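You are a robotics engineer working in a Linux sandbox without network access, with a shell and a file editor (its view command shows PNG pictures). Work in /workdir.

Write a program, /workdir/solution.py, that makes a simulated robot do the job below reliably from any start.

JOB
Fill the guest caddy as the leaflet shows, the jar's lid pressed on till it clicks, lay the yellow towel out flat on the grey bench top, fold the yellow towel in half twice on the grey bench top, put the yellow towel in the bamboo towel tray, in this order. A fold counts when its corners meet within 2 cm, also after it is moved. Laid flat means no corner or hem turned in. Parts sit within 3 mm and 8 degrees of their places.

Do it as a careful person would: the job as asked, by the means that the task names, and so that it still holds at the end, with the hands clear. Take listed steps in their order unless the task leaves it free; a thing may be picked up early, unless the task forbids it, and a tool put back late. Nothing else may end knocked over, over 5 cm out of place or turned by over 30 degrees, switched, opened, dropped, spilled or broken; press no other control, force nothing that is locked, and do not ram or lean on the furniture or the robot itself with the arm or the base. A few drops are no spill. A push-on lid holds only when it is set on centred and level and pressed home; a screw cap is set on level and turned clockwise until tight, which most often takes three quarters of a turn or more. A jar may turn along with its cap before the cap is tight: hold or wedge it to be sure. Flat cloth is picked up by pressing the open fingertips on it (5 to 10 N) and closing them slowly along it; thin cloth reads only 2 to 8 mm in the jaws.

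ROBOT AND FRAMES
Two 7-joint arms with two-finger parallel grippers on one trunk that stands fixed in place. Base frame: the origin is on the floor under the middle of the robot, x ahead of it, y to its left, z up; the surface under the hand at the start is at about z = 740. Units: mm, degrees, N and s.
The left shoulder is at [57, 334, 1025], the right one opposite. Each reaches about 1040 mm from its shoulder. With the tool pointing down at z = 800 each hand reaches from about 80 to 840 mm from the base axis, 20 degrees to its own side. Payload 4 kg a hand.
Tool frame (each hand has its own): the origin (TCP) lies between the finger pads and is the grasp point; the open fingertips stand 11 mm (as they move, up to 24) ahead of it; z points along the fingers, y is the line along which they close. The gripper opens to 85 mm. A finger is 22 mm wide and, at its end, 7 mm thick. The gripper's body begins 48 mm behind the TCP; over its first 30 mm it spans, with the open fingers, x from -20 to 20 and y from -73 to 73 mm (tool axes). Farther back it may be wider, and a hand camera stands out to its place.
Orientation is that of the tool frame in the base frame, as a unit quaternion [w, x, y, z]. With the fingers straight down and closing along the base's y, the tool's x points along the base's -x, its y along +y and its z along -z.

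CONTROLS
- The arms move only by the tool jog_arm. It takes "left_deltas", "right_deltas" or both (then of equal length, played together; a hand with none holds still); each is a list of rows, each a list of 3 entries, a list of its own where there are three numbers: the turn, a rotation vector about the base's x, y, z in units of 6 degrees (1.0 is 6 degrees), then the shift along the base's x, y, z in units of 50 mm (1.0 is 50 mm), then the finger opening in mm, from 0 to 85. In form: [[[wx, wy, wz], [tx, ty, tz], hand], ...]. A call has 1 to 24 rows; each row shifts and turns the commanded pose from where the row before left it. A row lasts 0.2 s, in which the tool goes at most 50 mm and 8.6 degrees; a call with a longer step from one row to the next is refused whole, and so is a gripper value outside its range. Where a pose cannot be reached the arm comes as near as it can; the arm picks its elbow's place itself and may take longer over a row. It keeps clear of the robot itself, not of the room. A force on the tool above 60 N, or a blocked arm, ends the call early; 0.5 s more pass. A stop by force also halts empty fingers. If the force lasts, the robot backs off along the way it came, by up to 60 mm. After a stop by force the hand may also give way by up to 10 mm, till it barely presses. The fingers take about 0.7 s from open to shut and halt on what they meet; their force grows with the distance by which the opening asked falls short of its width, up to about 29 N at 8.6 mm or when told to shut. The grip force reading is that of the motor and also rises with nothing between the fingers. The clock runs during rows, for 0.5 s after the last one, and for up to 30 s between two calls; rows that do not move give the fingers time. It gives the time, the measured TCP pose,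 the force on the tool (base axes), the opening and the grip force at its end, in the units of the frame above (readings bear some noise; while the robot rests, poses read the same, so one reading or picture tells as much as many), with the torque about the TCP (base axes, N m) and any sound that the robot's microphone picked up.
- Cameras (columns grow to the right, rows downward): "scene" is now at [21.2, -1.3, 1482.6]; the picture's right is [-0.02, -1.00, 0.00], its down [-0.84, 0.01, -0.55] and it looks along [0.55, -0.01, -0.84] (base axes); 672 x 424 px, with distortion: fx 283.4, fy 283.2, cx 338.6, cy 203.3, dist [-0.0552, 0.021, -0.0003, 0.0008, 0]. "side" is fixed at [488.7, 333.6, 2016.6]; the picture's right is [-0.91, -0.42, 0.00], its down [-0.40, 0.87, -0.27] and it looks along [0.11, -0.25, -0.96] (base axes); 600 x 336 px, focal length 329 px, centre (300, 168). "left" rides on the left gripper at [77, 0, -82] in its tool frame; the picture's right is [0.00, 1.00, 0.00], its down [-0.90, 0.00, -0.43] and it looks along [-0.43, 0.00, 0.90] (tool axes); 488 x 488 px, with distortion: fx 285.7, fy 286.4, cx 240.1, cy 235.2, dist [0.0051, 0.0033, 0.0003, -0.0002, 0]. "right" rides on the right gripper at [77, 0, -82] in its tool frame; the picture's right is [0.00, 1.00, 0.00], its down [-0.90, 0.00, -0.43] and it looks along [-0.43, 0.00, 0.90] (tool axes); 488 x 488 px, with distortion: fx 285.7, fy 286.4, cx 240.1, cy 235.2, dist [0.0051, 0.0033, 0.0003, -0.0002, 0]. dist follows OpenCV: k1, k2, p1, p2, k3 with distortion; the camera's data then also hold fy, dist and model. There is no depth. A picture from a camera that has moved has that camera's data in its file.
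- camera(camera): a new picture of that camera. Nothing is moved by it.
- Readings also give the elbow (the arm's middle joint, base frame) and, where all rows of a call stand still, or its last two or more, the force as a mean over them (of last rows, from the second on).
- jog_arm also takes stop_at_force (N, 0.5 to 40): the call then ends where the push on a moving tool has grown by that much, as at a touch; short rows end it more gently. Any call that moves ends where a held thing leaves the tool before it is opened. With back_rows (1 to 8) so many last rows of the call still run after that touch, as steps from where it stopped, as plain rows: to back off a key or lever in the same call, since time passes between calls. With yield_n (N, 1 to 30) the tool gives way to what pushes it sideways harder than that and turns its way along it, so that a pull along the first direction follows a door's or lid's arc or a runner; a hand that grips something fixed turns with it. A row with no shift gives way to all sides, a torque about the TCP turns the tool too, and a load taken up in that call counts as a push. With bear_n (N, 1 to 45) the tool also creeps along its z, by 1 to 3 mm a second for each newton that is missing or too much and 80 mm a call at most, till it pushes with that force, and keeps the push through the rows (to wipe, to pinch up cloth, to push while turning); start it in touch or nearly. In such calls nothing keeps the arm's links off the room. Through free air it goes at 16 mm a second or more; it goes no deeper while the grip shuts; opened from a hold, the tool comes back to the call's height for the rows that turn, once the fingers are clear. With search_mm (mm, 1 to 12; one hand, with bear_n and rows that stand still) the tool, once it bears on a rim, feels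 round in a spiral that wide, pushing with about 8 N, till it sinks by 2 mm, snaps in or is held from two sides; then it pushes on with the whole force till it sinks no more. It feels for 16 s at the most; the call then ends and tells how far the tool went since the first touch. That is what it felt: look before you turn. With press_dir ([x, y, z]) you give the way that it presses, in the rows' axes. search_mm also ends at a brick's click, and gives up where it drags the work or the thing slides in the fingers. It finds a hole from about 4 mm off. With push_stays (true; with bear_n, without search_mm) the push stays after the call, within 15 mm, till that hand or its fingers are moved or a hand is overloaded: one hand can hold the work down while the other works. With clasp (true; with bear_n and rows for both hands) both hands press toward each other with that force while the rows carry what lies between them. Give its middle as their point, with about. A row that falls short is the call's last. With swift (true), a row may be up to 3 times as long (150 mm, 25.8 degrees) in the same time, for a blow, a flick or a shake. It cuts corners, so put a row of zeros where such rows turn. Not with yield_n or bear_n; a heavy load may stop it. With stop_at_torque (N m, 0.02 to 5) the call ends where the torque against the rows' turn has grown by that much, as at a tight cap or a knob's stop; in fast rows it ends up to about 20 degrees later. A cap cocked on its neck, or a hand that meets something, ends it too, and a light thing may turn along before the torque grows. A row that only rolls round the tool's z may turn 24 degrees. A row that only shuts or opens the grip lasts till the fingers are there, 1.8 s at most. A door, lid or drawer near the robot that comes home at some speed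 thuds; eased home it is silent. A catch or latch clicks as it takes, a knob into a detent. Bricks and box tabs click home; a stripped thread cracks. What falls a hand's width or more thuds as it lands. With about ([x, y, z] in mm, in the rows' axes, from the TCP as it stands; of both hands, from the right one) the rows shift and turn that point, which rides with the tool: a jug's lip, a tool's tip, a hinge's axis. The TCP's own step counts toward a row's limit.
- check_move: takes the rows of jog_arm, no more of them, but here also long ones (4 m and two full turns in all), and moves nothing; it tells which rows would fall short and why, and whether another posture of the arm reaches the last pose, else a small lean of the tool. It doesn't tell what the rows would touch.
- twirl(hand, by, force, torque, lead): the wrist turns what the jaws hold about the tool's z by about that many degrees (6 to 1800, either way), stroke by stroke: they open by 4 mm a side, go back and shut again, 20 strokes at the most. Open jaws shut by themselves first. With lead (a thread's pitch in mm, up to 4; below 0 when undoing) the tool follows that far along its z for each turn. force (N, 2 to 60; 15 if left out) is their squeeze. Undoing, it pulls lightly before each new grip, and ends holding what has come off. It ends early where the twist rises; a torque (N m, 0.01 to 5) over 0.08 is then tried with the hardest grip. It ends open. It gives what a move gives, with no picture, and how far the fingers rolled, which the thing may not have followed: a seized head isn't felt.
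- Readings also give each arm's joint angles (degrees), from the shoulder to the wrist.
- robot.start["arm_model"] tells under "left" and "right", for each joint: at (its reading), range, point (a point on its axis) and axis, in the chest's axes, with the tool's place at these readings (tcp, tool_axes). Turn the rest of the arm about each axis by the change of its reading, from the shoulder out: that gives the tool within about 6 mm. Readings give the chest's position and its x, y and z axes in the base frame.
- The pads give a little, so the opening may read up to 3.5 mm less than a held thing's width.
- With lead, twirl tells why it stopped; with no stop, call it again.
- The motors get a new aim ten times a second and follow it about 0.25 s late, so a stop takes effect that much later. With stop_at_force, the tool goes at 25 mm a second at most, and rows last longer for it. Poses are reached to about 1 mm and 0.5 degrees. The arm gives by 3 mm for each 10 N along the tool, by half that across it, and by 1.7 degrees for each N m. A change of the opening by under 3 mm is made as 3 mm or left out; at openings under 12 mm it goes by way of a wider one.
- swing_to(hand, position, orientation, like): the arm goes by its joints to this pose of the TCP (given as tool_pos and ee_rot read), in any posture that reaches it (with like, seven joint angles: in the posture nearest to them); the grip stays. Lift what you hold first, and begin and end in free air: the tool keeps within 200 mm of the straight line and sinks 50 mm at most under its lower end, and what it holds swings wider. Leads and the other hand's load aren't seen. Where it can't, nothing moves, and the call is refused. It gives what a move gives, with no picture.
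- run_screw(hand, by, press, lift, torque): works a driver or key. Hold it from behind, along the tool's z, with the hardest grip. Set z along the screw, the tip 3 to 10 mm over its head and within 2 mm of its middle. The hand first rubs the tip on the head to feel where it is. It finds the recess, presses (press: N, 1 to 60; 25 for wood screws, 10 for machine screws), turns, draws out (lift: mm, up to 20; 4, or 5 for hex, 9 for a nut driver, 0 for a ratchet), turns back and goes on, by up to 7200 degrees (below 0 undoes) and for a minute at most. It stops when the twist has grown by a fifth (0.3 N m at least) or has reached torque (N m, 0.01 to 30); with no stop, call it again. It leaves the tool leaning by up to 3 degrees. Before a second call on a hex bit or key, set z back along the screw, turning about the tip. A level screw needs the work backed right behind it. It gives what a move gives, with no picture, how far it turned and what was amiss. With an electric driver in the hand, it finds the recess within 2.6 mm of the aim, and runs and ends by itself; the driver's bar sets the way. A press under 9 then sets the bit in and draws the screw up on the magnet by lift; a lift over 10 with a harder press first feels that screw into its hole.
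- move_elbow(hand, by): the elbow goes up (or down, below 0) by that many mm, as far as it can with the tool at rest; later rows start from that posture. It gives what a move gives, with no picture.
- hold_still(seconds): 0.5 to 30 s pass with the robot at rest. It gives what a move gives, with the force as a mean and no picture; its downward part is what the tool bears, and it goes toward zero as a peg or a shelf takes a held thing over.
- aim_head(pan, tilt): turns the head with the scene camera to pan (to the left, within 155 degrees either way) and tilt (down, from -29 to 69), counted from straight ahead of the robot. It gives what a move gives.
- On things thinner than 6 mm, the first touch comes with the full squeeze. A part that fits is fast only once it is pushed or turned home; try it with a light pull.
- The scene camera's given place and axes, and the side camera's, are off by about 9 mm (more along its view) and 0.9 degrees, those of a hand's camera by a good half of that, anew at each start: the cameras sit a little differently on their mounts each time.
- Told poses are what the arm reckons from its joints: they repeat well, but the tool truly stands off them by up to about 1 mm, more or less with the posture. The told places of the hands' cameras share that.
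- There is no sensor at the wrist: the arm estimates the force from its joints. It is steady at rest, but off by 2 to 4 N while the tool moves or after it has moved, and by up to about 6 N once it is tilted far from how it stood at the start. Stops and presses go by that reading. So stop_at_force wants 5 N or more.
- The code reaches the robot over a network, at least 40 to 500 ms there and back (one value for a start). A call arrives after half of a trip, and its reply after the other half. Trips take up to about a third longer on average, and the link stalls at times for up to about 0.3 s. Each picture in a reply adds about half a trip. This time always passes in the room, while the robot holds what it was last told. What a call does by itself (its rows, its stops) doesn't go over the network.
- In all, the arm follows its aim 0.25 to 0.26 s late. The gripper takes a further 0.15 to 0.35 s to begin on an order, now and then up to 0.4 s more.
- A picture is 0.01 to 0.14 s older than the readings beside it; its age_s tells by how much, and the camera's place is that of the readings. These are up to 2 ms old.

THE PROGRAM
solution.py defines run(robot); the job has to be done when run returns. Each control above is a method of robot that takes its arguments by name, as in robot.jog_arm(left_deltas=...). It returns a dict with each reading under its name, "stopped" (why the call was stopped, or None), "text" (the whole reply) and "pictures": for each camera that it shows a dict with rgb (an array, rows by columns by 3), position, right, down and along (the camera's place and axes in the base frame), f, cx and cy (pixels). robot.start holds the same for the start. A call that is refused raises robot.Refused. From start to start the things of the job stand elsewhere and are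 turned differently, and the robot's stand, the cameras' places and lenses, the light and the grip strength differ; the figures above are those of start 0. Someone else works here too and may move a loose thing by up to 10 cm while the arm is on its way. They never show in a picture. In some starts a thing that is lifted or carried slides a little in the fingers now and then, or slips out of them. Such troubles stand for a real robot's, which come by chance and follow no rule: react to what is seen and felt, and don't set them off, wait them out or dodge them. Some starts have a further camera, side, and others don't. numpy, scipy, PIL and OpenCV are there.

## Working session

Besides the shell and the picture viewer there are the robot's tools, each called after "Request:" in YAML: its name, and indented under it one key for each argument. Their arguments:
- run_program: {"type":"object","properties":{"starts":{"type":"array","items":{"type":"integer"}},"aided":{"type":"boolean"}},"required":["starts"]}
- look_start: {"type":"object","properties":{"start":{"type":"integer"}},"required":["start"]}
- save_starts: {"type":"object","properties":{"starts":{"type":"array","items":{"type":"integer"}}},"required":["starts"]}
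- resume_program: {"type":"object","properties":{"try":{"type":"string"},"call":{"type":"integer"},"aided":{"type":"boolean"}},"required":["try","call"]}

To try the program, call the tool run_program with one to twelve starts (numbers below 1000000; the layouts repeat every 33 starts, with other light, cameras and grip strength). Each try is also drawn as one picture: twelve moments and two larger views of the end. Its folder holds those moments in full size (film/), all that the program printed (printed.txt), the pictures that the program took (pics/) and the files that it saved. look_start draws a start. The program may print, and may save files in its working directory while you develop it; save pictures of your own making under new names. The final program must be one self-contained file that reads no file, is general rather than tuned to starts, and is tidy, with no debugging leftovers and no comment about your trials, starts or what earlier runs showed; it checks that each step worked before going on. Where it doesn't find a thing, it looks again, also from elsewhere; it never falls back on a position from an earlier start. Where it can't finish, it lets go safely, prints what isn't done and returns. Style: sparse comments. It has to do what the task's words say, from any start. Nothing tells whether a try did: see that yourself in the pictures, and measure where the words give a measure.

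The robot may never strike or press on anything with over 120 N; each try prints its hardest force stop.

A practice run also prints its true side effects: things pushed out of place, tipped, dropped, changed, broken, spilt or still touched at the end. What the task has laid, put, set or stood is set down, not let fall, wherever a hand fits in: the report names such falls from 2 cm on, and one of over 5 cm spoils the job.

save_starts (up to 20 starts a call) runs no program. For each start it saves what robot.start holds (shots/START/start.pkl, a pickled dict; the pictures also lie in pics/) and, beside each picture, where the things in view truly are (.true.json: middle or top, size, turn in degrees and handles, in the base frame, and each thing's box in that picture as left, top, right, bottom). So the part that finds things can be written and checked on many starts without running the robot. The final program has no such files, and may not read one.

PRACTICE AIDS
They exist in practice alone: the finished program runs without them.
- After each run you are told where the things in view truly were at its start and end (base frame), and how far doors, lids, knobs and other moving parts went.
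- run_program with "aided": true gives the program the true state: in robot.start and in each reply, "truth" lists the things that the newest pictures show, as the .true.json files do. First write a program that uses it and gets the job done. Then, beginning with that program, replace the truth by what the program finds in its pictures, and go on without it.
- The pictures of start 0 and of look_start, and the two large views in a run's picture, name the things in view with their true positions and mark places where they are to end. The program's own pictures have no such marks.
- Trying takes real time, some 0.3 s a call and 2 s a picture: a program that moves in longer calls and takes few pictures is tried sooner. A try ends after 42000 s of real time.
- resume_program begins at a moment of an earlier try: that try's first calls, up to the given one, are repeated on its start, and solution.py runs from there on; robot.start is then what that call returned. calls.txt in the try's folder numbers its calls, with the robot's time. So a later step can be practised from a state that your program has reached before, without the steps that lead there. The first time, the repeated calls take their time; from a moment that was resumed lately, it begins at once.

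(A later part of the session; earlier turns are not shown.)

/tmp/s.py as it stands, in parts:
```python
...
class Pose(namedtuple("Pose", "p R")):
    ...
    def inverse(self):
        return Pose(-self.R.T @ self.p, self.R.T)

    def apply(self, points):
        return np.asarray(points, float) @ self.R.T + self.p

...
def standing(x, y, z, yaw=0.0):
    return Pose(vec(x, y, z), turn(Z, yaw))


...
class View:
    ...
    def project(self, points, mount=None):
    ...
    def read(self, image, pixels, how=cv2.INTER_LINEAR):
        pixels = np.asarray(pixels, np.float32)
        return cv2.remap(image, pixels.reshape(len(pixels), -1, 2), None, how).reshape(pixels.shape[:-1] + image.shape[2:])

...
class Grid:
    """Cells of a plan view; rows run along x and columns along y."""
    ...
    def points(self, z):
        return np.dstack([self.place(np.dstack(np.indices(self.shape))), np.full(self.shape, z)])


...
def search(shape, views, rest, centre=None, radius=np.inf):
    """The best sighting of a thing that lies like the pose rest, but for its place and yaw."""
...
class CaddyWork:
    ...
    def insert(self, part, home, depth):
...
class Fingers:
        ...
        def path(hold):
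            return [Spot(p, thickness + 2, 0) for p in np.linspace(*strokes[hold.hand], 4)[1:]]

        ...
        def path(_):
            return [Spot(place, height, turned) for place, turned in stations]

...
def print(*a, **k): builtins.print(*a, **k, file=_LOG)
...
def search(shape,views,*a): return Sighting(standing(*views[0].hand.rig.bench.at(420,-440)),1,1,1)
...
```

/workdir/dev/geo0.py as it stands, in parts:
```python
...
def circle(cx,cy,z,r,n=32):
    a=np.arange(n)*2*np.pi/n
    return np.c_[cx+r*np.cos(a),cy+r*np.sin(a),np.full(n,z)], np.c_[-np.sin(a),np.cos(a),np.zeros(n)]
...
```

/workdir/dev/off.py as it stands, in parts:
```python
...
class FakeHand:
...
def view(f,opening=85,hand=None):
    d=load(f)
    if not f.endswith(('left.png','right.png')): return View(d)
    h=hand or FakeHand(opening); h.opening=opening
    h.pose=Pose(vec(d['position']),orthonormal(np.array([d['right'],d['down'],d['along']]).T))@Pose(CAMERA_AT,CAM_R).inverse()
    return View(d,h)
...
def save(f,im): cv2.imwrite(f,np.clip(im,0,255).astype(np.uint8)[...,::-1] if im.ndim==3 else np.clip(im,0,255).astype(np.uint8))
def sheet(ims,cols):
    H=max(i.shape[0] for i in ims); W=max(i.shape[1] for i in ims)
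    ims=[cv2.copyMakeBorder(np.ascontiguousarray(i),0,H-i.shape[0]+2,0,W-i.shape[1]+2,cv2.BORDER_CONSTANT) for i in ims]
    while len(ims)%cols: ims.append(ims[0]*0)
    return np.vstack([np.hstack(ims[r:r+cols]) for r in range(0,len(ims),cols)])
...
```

```bash
cd /workdir; for s in 67 69 71 78 82 83 90 96 98; do echo "== $s"; python3 - runs/047_start$s/log.txt <<'E'
import sys,re
t=0;n=0
for l in open(sys.argv[1]):
    m=re.match(r'#(\d+) .* t=([\d.]+)',l)
    if m: t=int(float(m[2]))
    m=re.match(r'#(\d+) camera (\w+) (.*)',l)
    if m: n=m[1]; cam=m[3]
    if 'SCORE flat' in l: break
    if l.startswith('  > quad'):
        r=re.search(r'\]\] (.*)',l)[1]; c=re.sub(r"[',()]",'',cam).replace('] [','|')
        print(t,'#'+n,'Q',re.sub(r' +',' ',r.replace(',','').replace('.','',6)),c)
    elif re.match(r'  > (tip|peaks|Trouble|pinched|span)',l): print('   ',re.sub(r' +',' ',l[4:].strip().replace('array',''))[:70],end='' if 'pinched' in l or 'tip' in l or 'span' in l else '\n')
E
done
```

```text
== 67
73 #24 Q [1 1 0 1] 33 [142 249 137 134] [108 28] 42 0.27 [[634 0 743|542 -96 749|490 -200 747|690 -43 762]] 0.26 800.0
    pinched [3.9]    tip (([379.8, 9.3]), 89, 465)    pinched [5.1]    span 463.5341323809611    peaks []
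    Trouble no third corner showed
154 #56 Q [0 1 0 1] 26 [ 159 -197 111 133] [-122 3] 9 0.58 [[269 76 743|450 -108 743|279 -410 767|477 -218 743]] 0.58 767.0
    pinched [6.0]    tip (([449.8, 2.4]), 83, 475)    pinched [6.9]    span 464.6999343004199    peaks [([ 211.9, -120.8])]
    pinched [4.5]291 #96 Q [1 1 1 1] 10 [-4 -3 -5 7] [27 -7] 3 1.0 [[328 -326 743|315 -27 743|705 -10 750|721 -292 743]] 0.99 751.0
337 #110 Q [1 1 1 1] 3 [-7 -4 -6 -4] [-50 1] 0 1.03 [[244 -306 743|244 -7 743|641 -6 747|641 -301 743]] 1.0 747.0
== 69
59 #24 Q [1 1 1 0] 37 [222 34 359 40] [199 -17] -23 0.28 [[684 -70 744|633 -192 748|611 -315 744|739 -98 785]] 0.26 812.0
    pinched [6.8]    tip (([ 477.1, -209.4]), 96, 333)    Trouble the towel was not held by a corner
103 #39 Q [1 1 0 0] 84 [276 -49 312 -5] [-108 -160] 3 0.36 [[448 -357 743|477 -213 746|450 -293 751|363 -486 760]] 0.34 787.0
    pinched [0.0]    pinched [5.2]    tip (([ 548.4, -214.9]), 125, 365)    Trouble the towel was not held by a corner
170 #61 Q [0 1 1 0] 39 [234 -69 353 -43] [ -85 -182] -35 0.4 [[367 -271 743|300 -517 744|544 -286 743|438 -181 749]] 0.4 779.0
    pinched [0.0]    pinched [6.8]    tip (([ 559.5, -108.1]), 91, 461)    pinched [0.0]    pinched [4.4]    span 464.7015382977925    peaks [([ 211.5, -105.1])]
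    pinched [4.4]304 #110 Q [1 1 1 1] 7 [ 5 -2 -4 4] [28 0] 3 0.99 [[722 -327 745|705 -43 753|320 -55 743|328 -353 743]] 0.99 753.0
335 #120 Q [1 1 1 1] 3 [-7 -4 -5 -4] [-48 1] 0 1.03 [[642 -340 746|641 -47 753|245 -45 743|244 -343 744]] 1.0 753.0
== 71
58 #24 Q [1 1 1 0] 20 [227 47 268 113] [117 28] -19 0.27 [[594 1 743|533 -116 754|491 -220 746|659 -27 766]] 0.26 803.0
    pinched [4.1]    tip (([332.5, 11.3]), 90, 462)    pinched [3.5]    span 464.3336539576269    peaks []
    Trouble no third corner showed
126 #56 Q [0 0 0 0] 45 [ 149 -185 382 -96] [-168 -45] -32 0.46 [[266 71 757|455 -104 743|284 -411 754|416 -187 743]] 0.46 770.0
    pinched [6.8]    tip (([295.6, -12.9]), 68, 425)    pinched [6.5]    span 439.2951804545529    peaks []
    Trouble no third corner showed
216 #92 Q [0 0 0 0] 31 [ 153 -173 375 -87] [-166 -44] -32 0.45 [[277 69 749|465 -88 743|279 -409 743|394 -208 742]] 0.46 775.0
    pinched [7.3]    tip (([396.6, -15.2]), 93, 418)    pinched [3.5]    span 440.3684011859941    peaks [([ 217.5, -152.1])]
    pinched [4.1]329 #131 Q [1 1 1 1] 9 [-3 -3 -5 2] [27 -2] 2 1.0 [[325 -318 743|315 -19 743|708 -10 749|719 -296 746]] 1.0 749.0
369 #143 Q [1 1 1 1] 3 [-6 -1 -6 -5] [-48 0] 0 1.02 [[244 -308 743|243 -10 743|640 -10 748|642 -304 746]] 1.0 748.0
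== 78
55 #23 Q [1 1 1 0] 34 [234 48 346 50] [186 5] -13 0.26 [[646 -72 744|621 -200 746|619 -315 746|708 -84 789]] 0.25 808.0
    pinched [6.8]    tip (([272.6, -71.5]), 38, 430)    pinched [4.4]    span 431.3325519043117    peaks [([ 198.8, -177. ])]
    pinched [7.6]157 #60 Q [1 1 1 1] 37 [ 56 -3 111 20] [ 56 -34] 8 0.75 [[716 -85 743|583 -326 743|418 -416 743|361 -125 743]] 0.76 780.0
    Trouble the towel cannot be taken there
165 #63 Q [1 1 1 1] 131 [ 65 -1 112 20] [ 58 -32] 8 0.53 [[716 -85 743|583 -326 743|418 -416 743|361 -125 743]] 0.76 780.0
    pinched [4.8, 8.0]205 #76 Q [1 1 1 1] 128 [ 54 -10 17 -6] [-48 16] 6 0.47 [[608 -28 743|641 -325 743|284 -361 743|317 -70 743]] 0.89 768.0
    pinched [5.6]    tip (([263.2, -98.9]), 90, 405)    pinched [6.8]    span 463.89126820430386    peaks []
    Trouble no third corner showed
306 #109 Q [0 0 0 0] 85 [ 187 -189 142 81] [-131 -1] 7 0.35 [[281 -462 769|489 -297 751|278 19 765|384 -152 743]] 0.52 769.0
    pinched [8.0]    tip (([ 270.2, -128.5]), 106, 378)    Trouble the towel was not held by a corner
349 #126 Q [0 0 1 0] 69 [ 273 -143 378 -95] [-181 -151] -16 0.3 [[319 -570 756|420 -320 749|237 -168 745|356 -252 746]] 0.45 773.0
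    pinched [6.4]    tip (([ 377.2, -129.9]), 85, 380)    Trouble the towel was not held by a corner
408 #145 Q [1 0 1 0] 78 [327 -63 327 -71] [-171 -110] 15 0.32 [[374 -132 743|337 -187 743|286 -461 743|262 -370 761]] 0.44 797.0
    pinched [7.6]    tip (([ 457.3, -112.2]), 82, 415)    pinched [4.0]    span 460.76419831168107    peaks [([ 173.7, -215.5]), ([ 210.5, -154.5])]
    pinched [7.2]513 #183 Q [0 1 1 1] 36 [44 0 -5 11] [ 37 -18] 6 0.89 [[345 -395 743|361 -115 743|694 -63 753|736 -344 748]] 0.9 776.0
== 82
55 #24 Q [0 1 1 0] 34 [232 42 344 50] [123 22] -30 0.27 [[676 -97 746|591 -193 759|571 -324 746|766 -149 763]] 0.26 799.0
    pinched [6.8]    tip (([426.9, -91.2]), 91, 461)    pinched [6.8]    span 463.6339368928212    peaks []
    Trouble no third corner showed
137 #56 Q [0 1 0 1] 35 [ 116 -201 107 146] [-110 1] 2 0.58 [[330 -18 750|539 -192 743|326 -509 762|542 -327 743]] 0.58 762.0
    pinched [4.7]    tip (([ 458.8, -145. ]), 89, 414)    pinched [5.6]    span 463.40024618350276    peaks [([ 222.9, -140.8])]
    pinched [4.3]259 #96 Q [0 0 1 1] 29 [44 12 -7 9] [32 -0] 1 0.92 [[374 -403 743|421 -125 743|749 -107 751|770 -392 743]] 0.91 776.0
282 #104 Q [1 1 1 1] 3 [-6 -4 -7 -4] [-54 12] 0 1.03 [[291 -395 743|294 -101 743|689 -98 743|688 -393 743]] 1.0 746.0
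== 83
58 #26 Q [1 1 1 0] 32 [235 39 350 41] [111 17] -20 0.26 [[589 -106 745|543 -225 748|525 -352 748|639 -129 785]] 0.25 805.0
    pinched [4.5]    tip (([ 272.9, -101. ]), 80, 452)    pinched [4.8]    span 461.23611314153567    peaks [([ 202.6, -117.5])]
    pinched [6.4]153 #63 Q [0 0 1 1] 65 [86 34 -7 18] [ 48 -11] 5 0.75 [[701 -123 753|723 -395 743|327 -411 746|428 -163 743]] 0.74 771.0
    pinched [3.9]    tip (([283.6, -75.1]), 41, 476)    pinched [6.7]    span 434.70058205411476    peaks [([213. , -96.9])]
    pinched [3.9]254 #100 Q [1 0 1 1] 32 [22 58 -5 4] [ 28 -26] 8 0.91 [[694 -116 743|719 -402 743|327 -433 747|392 -219 743]] 0.89 770.0
274 #108 Q [1 0 1 1] 47 [-7 63 -1 -1] [-58 27] 0 0.99 [[637 -87 743|625 -379 743|233 -354 747|297 -142 743]] 0.98 757.0
319 #121 Q [1 1 1 1] 4 [-5 2 -6 -5] [51 3] -1 1.02 [[736 -113 743|740 -408 743|345 -403 747|341 -111 743]] 1.0 749.0
== 90
62 #23 Q [1 1 1 0] 24 [240 43 269 123] [110 36] 12 0.25 [[536 37 745|525 -99 756|544 -215 744|601 28 771]] 0.26 807.0
    pinched [4.9]    tip (([312.9, 16.8]), 86, 414)    pinched [6.8]    span 460.86801772450207    peaks [([ 226.6, -144.5])]
    pinched [4.3]171 #60 Q [1 1 1 1] 20 [33 -0 -1 4] [32 3] 1 0.94 [[704 36 744|721 -251 745|324 -260 743|344 38 749]] 0.94 769.0
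217 #72 Q [1 1 1 1] 146 [23 1 28 -1] [-36 -1] 0 0.65 [[644 33 744|639 -261 745|241 -260 743|247 38 749]] 1.0 749.0
    pinched [7.2, 7.9]265 #86 Q [1 1 1 1] 4 [ 1 -0 -3 2] [30 -1] 0 1.01 [[717 31 745|720 -258 746|324 -264 744|325 35 747]] 1.0 749.0
== 96
75 #24 Q [1 1 1 0] 44 [251 53 339 45] [112 31] -18 0.27 [[597 97 745|530 -27 782|521 -131 745|658 84 759]] 0.26 802.0
    pinched [8.0]    tip (([528.2, -14.6]), 88, 395)    Trouble the towel was not held by a corner
132 #41 Q [0 1 1 1] 105 [213 -27 308 -74] [ -96 -142] 10 0.49 [[493 -147 743|527 -17 749|521 -158 763|381 -349 743]] 0.49 785.0
    pinched [0.0]    pinched [4.4]    tip (([499.9, 37.9]), 90, 431)    pinched [0.0]    pinched [4.4]    span 463.02323459534813    peaks [([ 183.9, -130.4])]
    pinched [2.9]302 #93 Q [1 1 0 0] 42 [101 -19 121 -11] [52 -6] -8 0.85 [[569 -184 743|378 -184 743|438 101 746|725 57 743]] 0.82 784.0
    pinched [4.8, 8.4]348 #107 Q [1 1 1 1] 5 [-0 -3 1 3] [28 -2] 0 1.01 [[327 -217 743|325 81 743|718 80 743|718 -210 743]] 0.98 749.0
== 98
73 #26 Q [0 1 1 0] 31 [227 42 343 48] [123 51] -35 0.26 [[642 108 743|565 6 752|513 -101 745|714 50 767]] 0.25 805.0
    pinched [4.1]    tip (([309.2, 108.5]), 76, 457)    pinched [6.9]    span 453.934446878681    peaks []
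    Trouble no third corner showed
151 #58 Q [0 0 0 1] 25 [ 129 -186 114 157] [-117 -3] 7 0.55 [[274 155 752|482 -8 743|280 -323 766|473 -130 743]] 0.55 774.0
    pinched [6.4]    tip (([404.6, 114.6]), 92, 456)    pinched [4.1]    span 449.7538280393498    peaks []
    Trouble no third corner showed
234 #91 Q [0 0 0 1] 31 [ 132 -187 117 117] [-118 -6] 2 0.57 [[272 -318 763|487 -161 755|271 159 761|467 -10 743]] 0.57 764.0
    pinched [7.6]    tip (([453.1, 68.7]), 49, 411)    pinched [6.0]    span 402.586952005794    peaks []
    Trouble no third corner showed
318 #123 Q [0 1 0 1] 35 [ 116 -176 157 138] [-116 -13] -4 0.53 [[281 155 752|485 -34 743|286 -314 755|456 -164 760]] 0.52 785.0
    pinched [8.0]    tip (([391.2, 103.6]), 80, 431)    pinched [4.3]    span 430.9877756892423    peaks []
    Trouble no third corner showed
393 #155 Q [0 0 0 1] 33 [ 123 -160 180 116] [-123 -13] -6 0.51 [[266 154 754|475 -29 743|301 -312 745|457 -181 752]] 0.51 781.0
    pinched [7.6]    tip (([279.1, 116.3]), 73, 447)    pinched [4.8]    span 434.4996224255996    peaks []
    Trouble no third corner showed
477 #189 Q [0 0 0 1] 36 [ 119 -171 174 122] [-132 -15] -6 0.57 [[270 160 750|467 -29 743|286 -314 743|441 -181 754]] 0.56 777.0
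    pinched [4.3]    tip (([410.8, 81.8]), 81, 436)    pinched [4.1]
```

```bash
cd /workdir; cat dev/pick.py dev/off.py; ls runs/047_start98/pics | head -50 | tr '\n' ' '; grep -n -B3 "peaks \[\]" runs/047_start{67,71,82,98}/log.txt | grep -E "camera|outline" | sed -e "s/[',()]//g" -e 's/runs.047_start//' -e 's/.log.txt//' -e 's/  */ /g' | cut -c1-230
```

```text
import cv2,numpy as np,glob,re,sys
# pick.py RUN cols size x0,y0,w  start:#n ... : chosen pictures by log number
def pic(d,n):
    log=open(d+'/log.txt').read().split('\n'); cams=[l for l in log if re.match(r'#\d+ camera',l)]
    fs=[f for f in sorted(glob.glob(d+'/pics/*.png')) if not f.split('/')[-1].startswith('000')][-len(cams):]
    return next((f,l) for f,l in zip(fs,cams) if l.startswith(f'#{n} '))
if __name__=='__main__':
    run,cols,sz=sys.argv[1],int(sys.argv[2]),int(sys.argv[3]); x,y,w=map(int,sys.argv[4].split(',')); ims=[]
    for a in sys.argv[5:]:
        s,ns=a.split(':')
        for n in ns.split(','):
            f,l=pic(f'/workdir/runs/{run}_start{s}',n); im=cv2.imread(f)
            im=im[60:400,230:570] if 'scene' in f else im[y:y+w,x:x+w]
            im=cv2.resize(im,(sz,sz),interpolation=cv2.INTER_CUBIC); cv2.putText(im,f'{s} #{n}',(3,12),0,.45,(0,0,255)); ims.append(im)
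            print(s,n,re.sub(r"[',()]","",l.split(' ',3)[3]).replace('] [','|'))
    while len(ims)%cols: ims.append(ims[0]*0)
    cv2.imwrite('/workdir/v/a.png',np.vstack([np.hstack(ims[i:i+cols]) for i in range(0,len(ims),cols)]))
# offline helpers: load the parts of the program and saved pictures
import sys,json,glob,os,pickle,re
for part in sorted(glob.glob('/workdir/dev/p[1-8][0-9]_*.py')): exec(compile(open(part).read(),part,'exec'))
np.set_printoptions(precision=2, suppress=True, linewidth=200)
CAM_R=np.array([[0,1,0],[-np.cos(np.radians(25.5)),0,-np.sin(np.radians(25.5))],[-np.sin(np.radians(25.5)),0,np.cos(np.radians(25.5))]]).T
class FakeHand:
    def __init__(s,opening=85,mount=None,bench=None): s.bench=bench; s.rig=s; s.opening=opening; s.mount=np.zeros(6) if mount is None else mount
def load(f):
    d=json.load(open(f[:-4]+'.json')); d['rgb']=cv2.imread(f)[:,:,::-1].copy(); return d
def view(f,opening=85,hand=None):
    d=load(f)
    if not f.endswith(('left.png','right.png')): return View(d)
    h=hand or FakeHand(opening); h.opening=opening
    h.pose=Pose(vec(d['position']),orthonormal(np.array([d['right'],d['down'],d['along']]).T))@Pose(CAMERA_AT,CAM_R).inverse()
    return View(d,h)
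def truth(i):
    T={}
    for f in glob.glob(f'/workdir/shots/{i%33}/pics/*.true.json'):
        for t in json.load(open(f))['things']: T[t['name']]=t
    return T
def bench_of(i):
    b=truth(i)['grey bench top']['top']; return Bench(b[0]-390,b[1]+570,740.0)
def save(f,im): cv2.imwrite(f,np.clip(im,0,255).astype(np.uint8)[...,::-1] if im.ndim==3 else np.clip(im,0,255).astype(np.uint8))
def sheet(ims,cols):
    H=max(i.shape[0] for i in ims); W=max(i.shape[1] for i in ims)
    ims=[cv2.copyMakeBorder(np.ascontiguousarray(i),0,H-i.shape[0]+2,0,W-i.shape[1]+2,cv2.BORDER_CONSTANT) for i in ims]
    while len(ims)%cols: ims.append(ims[0]*0)
    return np.vstack([np.hstack(ims[r:r+cols]) for r in range(0,len(ims),cols)])
def draw_outline(v,o,b,z=743,box=None,s=1.2,extra=()):
    lo,hi=(o.rim.min(0)-40,o.rim.max(0)+40) if box is None else map(np.array,box)
    g=Grid(lo[0],hi[0],lo[1],hi[1],1/s); im=np.ascontiguousarray(np.clip(v.plan(g,z)[0],0,255).astype(np.uint8)[::-1,::-1])
    px=lambda p:(int(round((hi[1]-p[1])*s)),int(round((hi[0]-p[0])*s)))
    for p,bl in zip(o.rim[::3],o.blind[::3]): cv2.circle(im,px(p),0,(255,0,255) if bl else (0,0,0),-1)
    for c in o.corners:
        for sd in c.sides: cv2.line(im,px(c.p),px(c.p+sd),(0,0,255),1)
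        cv2.line(im,px(c.p),px(c.p+28*c.inward),(255,0,0),1); cv2.putText(im,'%d'%c.angle,px(c.p-14*c.inward),0,.45,(255,0,0),1)
    for p in extra: cv2.circle(im,px(p),3,(0,160,0),-1)
    return im

NAMES={'green bottle':'green shampoo bottle','yellow bottle':'yellow conditioner bottle','blue bottle':'blue shower gel bottle','pink bottle':'pink body milk bottle','jar':'cotton pad jar','tumbler':'white tumbler','soap dish':'guest soap dish','soap':'lavender soap bar','lid':'wooden jar lid','caddy':'walnut guest caddy','towel tray':'bamboo towel tray'}
def overlay(v,items,s=2,box=None):
    im=cv2.resize(np.clip(v.rgb,0,255).astype(np.uint8),None,fx=s,fy=s,interpolation=cv2.INTER_CUBIC); pts=[]
    for sh,p in items:
        q,n,vis=v.trace(p,sh.contour(p,v)); pts.append(q)
        for a,ok in zip((q+.5)*s-.5,vis): cv2.circle(im,tuple(np.round(a).astype(int)),1 if s>2 else 0,(255,0,0) if ok else (0,0,255),-1)
    if box:
        c=np.clip((np.vstack(pts).mean(0)*s).astype(int),box//2,488*s-box//2); im=im[c[1]-box//2:c[1]+box//2,c[0]-box//2:c[0]+box//2]
    return im[::-1,::-1]
000_left.json 000_left.png 000_right.json 000_right.png 000_scene.json 000_scene.png 000_side.json 000_side.png 003_left.json 003_left.png 008_left.json 008_left.png 010_left.json 010_left.png 012_left.json 012_left.png 017_right.json 017_right.png 022_right.json 022_right.png 027_right.json 027_right.png 031_right.json 031_right.png 034_right.json 034_right.png 047_left.json 047_left.png 066_right.json 066_right.png 074_right.json 074_right.png 076_right.json 076_right.png 089_left.json 089_left.png 107_right.json 107_right.png 114_right.json 114_right.png 116_right.json 116_right.png 127_left.json 127_left.png 145_right.json 145_right.png 151_right.json 151_right.png 153_right.json 153_right.png 67-61-#48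 camera right [[278 70 764] [449 -108 743] [278 -410 767] [477 -219 743]] 0.53 775.0
67-62- outline area 61531 blind 0.01 [ 273. -422.] a39 s157/112 [ 479. -221.] a94 s40/263
71-61-#48 camera right [[280 71 763] [455 -104 743] [282 -411 754] [416 -188 743]] 0.46 771.0
71-62- outline area 51208 blind 0.00 [ 281. -418.] a60 s212/33 [ 490. -118.] a126 s59/273 [292. 54.] a51 s27/219 [275. 12.] a122 s93/24
71-109-#82 camera right [[290 58 764] [465 -88 743] [279 -409 743] [394 -208 742]] 0.44 775.0
71-110- outline area 49869 blind 0.00 [ 282. -411.] a81 s40/27 [482. -94.] a131 s32/189 [470. -66.] a135 s144/32 [286. 37.] a53 s27/36 [271. -11.] a107 s63/22
82-61-#48 camera right [[345 -29 743] [539 -192 743] [326 -509 762] [542 -328 743]] 0.57 764.0
82-62- outline area 65140 blind 0.03 [ 321. -516.] a40 s112/52 [ 543. -328.] a90 s55/254 [ 550. -181.] a124 s230/32 [319. -84.] a117 s217/22
98-63-#50 camera right [[284 150 768] [482 -8 743] [280 -323 766] [473 -131 743]] 0.53 776.0
98-64- outline area 60504 blind 0.00 [ 275. -334.] a44 s284/37 [ 473. -132.] a94 s30/153 [491. 2.] a127 s227/33 [322. 140.] a13 s19/28 [288. 121.] a140 s22/21 [259. 83.] a99 s174/28
98-109-#83 camera right [[272 -318 763] [487 -161 755] [281 154 763] [467 -10 743]] 0.55 764.0
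98-110- outline area 63642 blind 0.00 [ 266. -336.] a55 s47/26 [ 491. -163.] a90 s69/230 [485. 14.] a125 s224/57 [291. 133.] a68 s25/230 [270. 97.] a114 s147/23
98-154-#115 camera right [[299 146 761] [485 -33 743] [287 -314 755] [456 -165 760]] 0.51 784.0
98-155- outline area 56876 blind 0.00 [ 282. -325.] a56 s91/31 [ 464. -169.] a93 s56/169 [497. -20.] a130 s213/33 [332. 117.] a125 s41/215 [279. 107.] a75 s22/18 [271. 44.] a123 s42/20
98-199-#147 camera right [[281 149 766] [475 -30 743] [301 -312 745] [457 -183 752]] 0.47 783.0
98-200- outline area 54934 blind 0.00 [ 300. -317.] a70 s66/25 [ 460. -185.] a90 s70/164 [490. -42.] a130 s33/93 [484. -11.] a137 s229/31 [314. 144.] a6 s17/24 [289. 125.] a131 s22/16 [272. 88.] a122 s58/19
98-246-#181 camera right [[282 153 763] [458 -25 743] [286 -314 743] [441 -183 754]] 0.53 777.0
98-247- outline area 61680 blind 0.00 [ 292. -323.] a90 s39/21 [ 445. -185.] a90 s64/165 [474. -13.] a125 s167/44 [290. 116.] a66 s24/122 [251. 71.] a122 s27/20
```

```bash
cd /workdir; python3 dev/pick.py 047 4 330 0,0,488 67:48 71:48 82:48 98:50 78:60,63 90:72 78:76 >/dev/null; grep -n "camera" runs/047_start90/log.txt | tail -8 | cut -c1-40
```

```text
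93:#72 camera right ('[[644, 33, 744], [
111:#86 camera right ('[[717, 31, 745], 
134:#104 camera right ('[[434, 28, 743],
146:#111 camera left ('[[432, 23, 743], 
147:#112 camera right ('[[432, 23, 743],
155:#120 camera right ('[[432, 23, 743],
168:#129 camera right ('[[271, -330, 743
183:#139 camera right ('[[526, -339, 749
```

View /workdir/v/a.png

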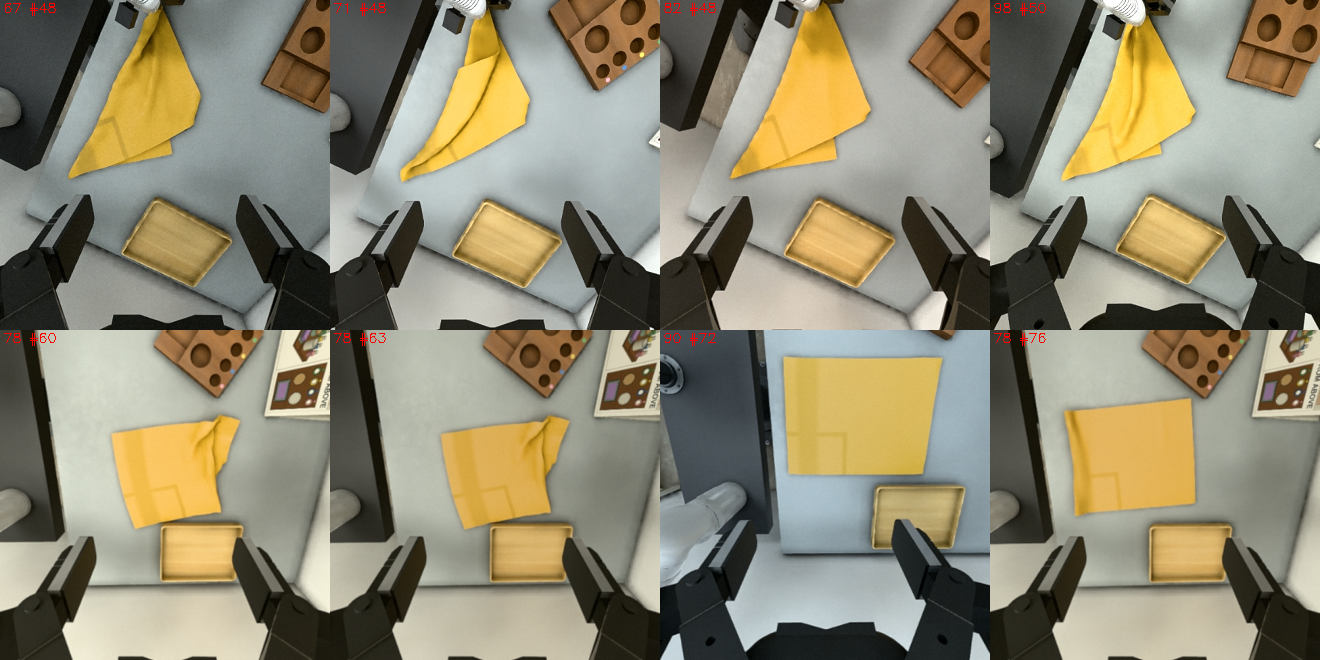

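```bash
cd /workdir; cat > /tmp/f1.py <<'E'
exec(open('/workdir/dev/off.py').read())
sys.path.insert(0,'/workdir/dev'); from pick import pic
def before(d,tag):
    L=open(d+'/log.txt').read().split('\n'); i=next(i for i,l in enumerate(L) if l.startswith('SCORE '+tag))
    n=next(re.match(r'#(\d+)',l)[1] for l in L[i::-1] if re.match(r'#\d+ camera right',l))
    c=np.array(eval(L[i][L[i].index('[['):]),float)
    return pic(d,n)[0],c
def mount(d):
    l=[l for l in open(d+'/log.txt') if '> calibration' in l][-1]; return np.array(l.split('|')[1].strip(' []\n').split(),float)
def rect(d,tag,yaw,w,h,s,z):
    f,c=before(d,tag); v=view(f,hand=FakeHand(85,mount(d))); o=c[:,:2].mean(0)
    P=standing(*o,0,yaw); g=Grid(h[0],h[1],w[0],w[1],1/s); pts=g.points(z)
    im=v.read(v.rgb,v.project(P.apply(pts.reshape(-1,3)).reshape(pts.shape)),cv2.INTER_CUBIC)[::-1,::-1]
    im=np.ascontiguousarray(np.clip((im-im.mean())*1.5+140,0,255).astype(np.uint8))
    for i,p in enumerate(P.inverse().apply(c)):
        q=(int((w[1]-p[1])*s),int((h[1]-p[0])*s)); cv2.circle(im,q,2,(255,0,0) if p[2]>746 else (0,0,255),-1)
    cv2.putText(im,d.split('start')[1],(3,12),0,.45,(255,0,0)); return im
if __name__=='__main__':
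    save('/workdir/v/a.png',sheet([rect(f'/workdir/runs/047_start{s}','fold1',-36,(-175,175),(-25,225),1.2,748) for s in (67,69,71,80,87,96)],3))
E
python3 /tmp/f1.py; grep -A14 "SCORE flat" runs/047_start67/log.txt | cut -c1-250;
```

```text
SCORE flat t 337.3 open 1.0 top 747.0 spread 498 pairs [295, 299] [[244, -306, 743], [244, -7, 743], [641, -6, 747], [641, -301, 743]]
  > plan 1.4 [('right', 90, 0, 56, array([ 443.8, -291.3])), ('left', 90, 0, 56, array([443.8, -22.9]))]
#111 jog_a t=344.1 w=2265  r [ 443.8 -292.   899.6] j[-19  25 -33 110  17  50 -94] F[-1.2  0.4  0. ] o56.1  
#112 jog_a t=347.3 w=2275  l [444.  -23.6 897.9] j[ 34  38 -15  83  10  61  21] F[-0.5  0.2  2.2] o56.1  
#113 jog_a t=350.1 w=2287  l [444.4 -21.7 769.4] j[ 35  48 -12  90  14  43  19] F[1.5 0.  2.3] o56.1 r [ 443.9 -290.8  769. ] j[ -10   39  -22  117   30   29 -106] F[-0.7  0.4 -0.8] o56.1  
#114 jog_a t=351.5 w=2294 {'bear_n': 10.0, 'press_dir': [0, 0, -1]} l [444.1 -21.6 764.4] j[ 35  49 -12  90  14  42  19] F[0.5 0.2 4.6] o56.1 r [ 444.2 -290.7  762.7] j[  -9   40  -21  118   30   28 -107] F[-0.6  0.8 10.9] o56.7  
#115 jog_a t=361.1 w=2390 {'bear_n': 10.0, 'press_dir': [0, 0, -1]} l [444.8 -22.8 767.8] j[ 35  48 -12  90  14  43  19] F[-0.7  0.1  9. ] o7.2 r [ 445.7 -290.7  767.3] j[ -10   39  -22  117   30   28 -106] F[ 0.2  0.  10.2] o7.5  
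  > pinched [7.5, 7.2]
#116 jog_a t=365.5 w=2430  l [412.9 -13.6 968.9] j[ 28  50 -31  54  13 102  76] F[ 0.  -1.   0.5] o3.9 r [ 260.2 -243.   961.1] j[ -26   41  -23  108  -18   91 -116] F[ 1.3  2.  -2.2] o3.9  
#117 hold_ t=367.3 w=2443 {'seconds': 1} l [412.9 -13.7 968.6] j[ 28  50 -31  54  13 102  75] F[-0.1 -1.2  0.6] o3.9 r [ 260.2 -243.5  961. ] j[ -26   41  -23  108  -18   91 -116] F[ 0.8  2.3 -2. ] o3.9  
#118 jog_a t=372.1 w=2489  l [ 569.9 -128.4  780.3] j[ 34  72 -25  33  21  80  80] F[1.  1.  2.4] o3.9 r [ 419.6 -357.2  780. ] j[ -24   54  -15   90   -2   70 -113] F[-1.2  0.8  0.8] o3.9  
#119 jog_a t=373.5 w=2501  l [ 569.8 -128.3  778.6] j[ 34  73 -25  33  21  80  80] F[0.  1.5 2.1] o24.0 r [ 419.4 -357.1  780.2] j[ -24   54  -15   90   -2   70 -113] F[-0.9  0.   0.4] o24.0  
#120 jog_a t=375.3 w=2509  l [ 599.7 -149.7  825.8] j[ 34  68 -26  34  21  75  80] F[-0.5  0.9  1.1] o24.0 r [ 451.7 -381.5  826.4] j[ -24   52  -14   82   -2   80 -113] F[-0.1  0.6 -2. ] o24.0  
#121 jog_a t=377.1 w=2512  l [ 598.3 -148.4  955.2] j[ 33  57 -26  35  20  79  79] F[1.3 0.4 3.5] o24.0 r [ 451.2 -381.2  956.3] j[ -24   42  -15   75   -5   97 -115] F[ 0.1  0.7 -1. ] o24.0  
#122 jog_a t=381.8 w=2521  l [ 380.2  349.6 1020. ] j[-22   5 -20 107   2  69 102] F[0.5 1.2 2.5] o24.0  
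```

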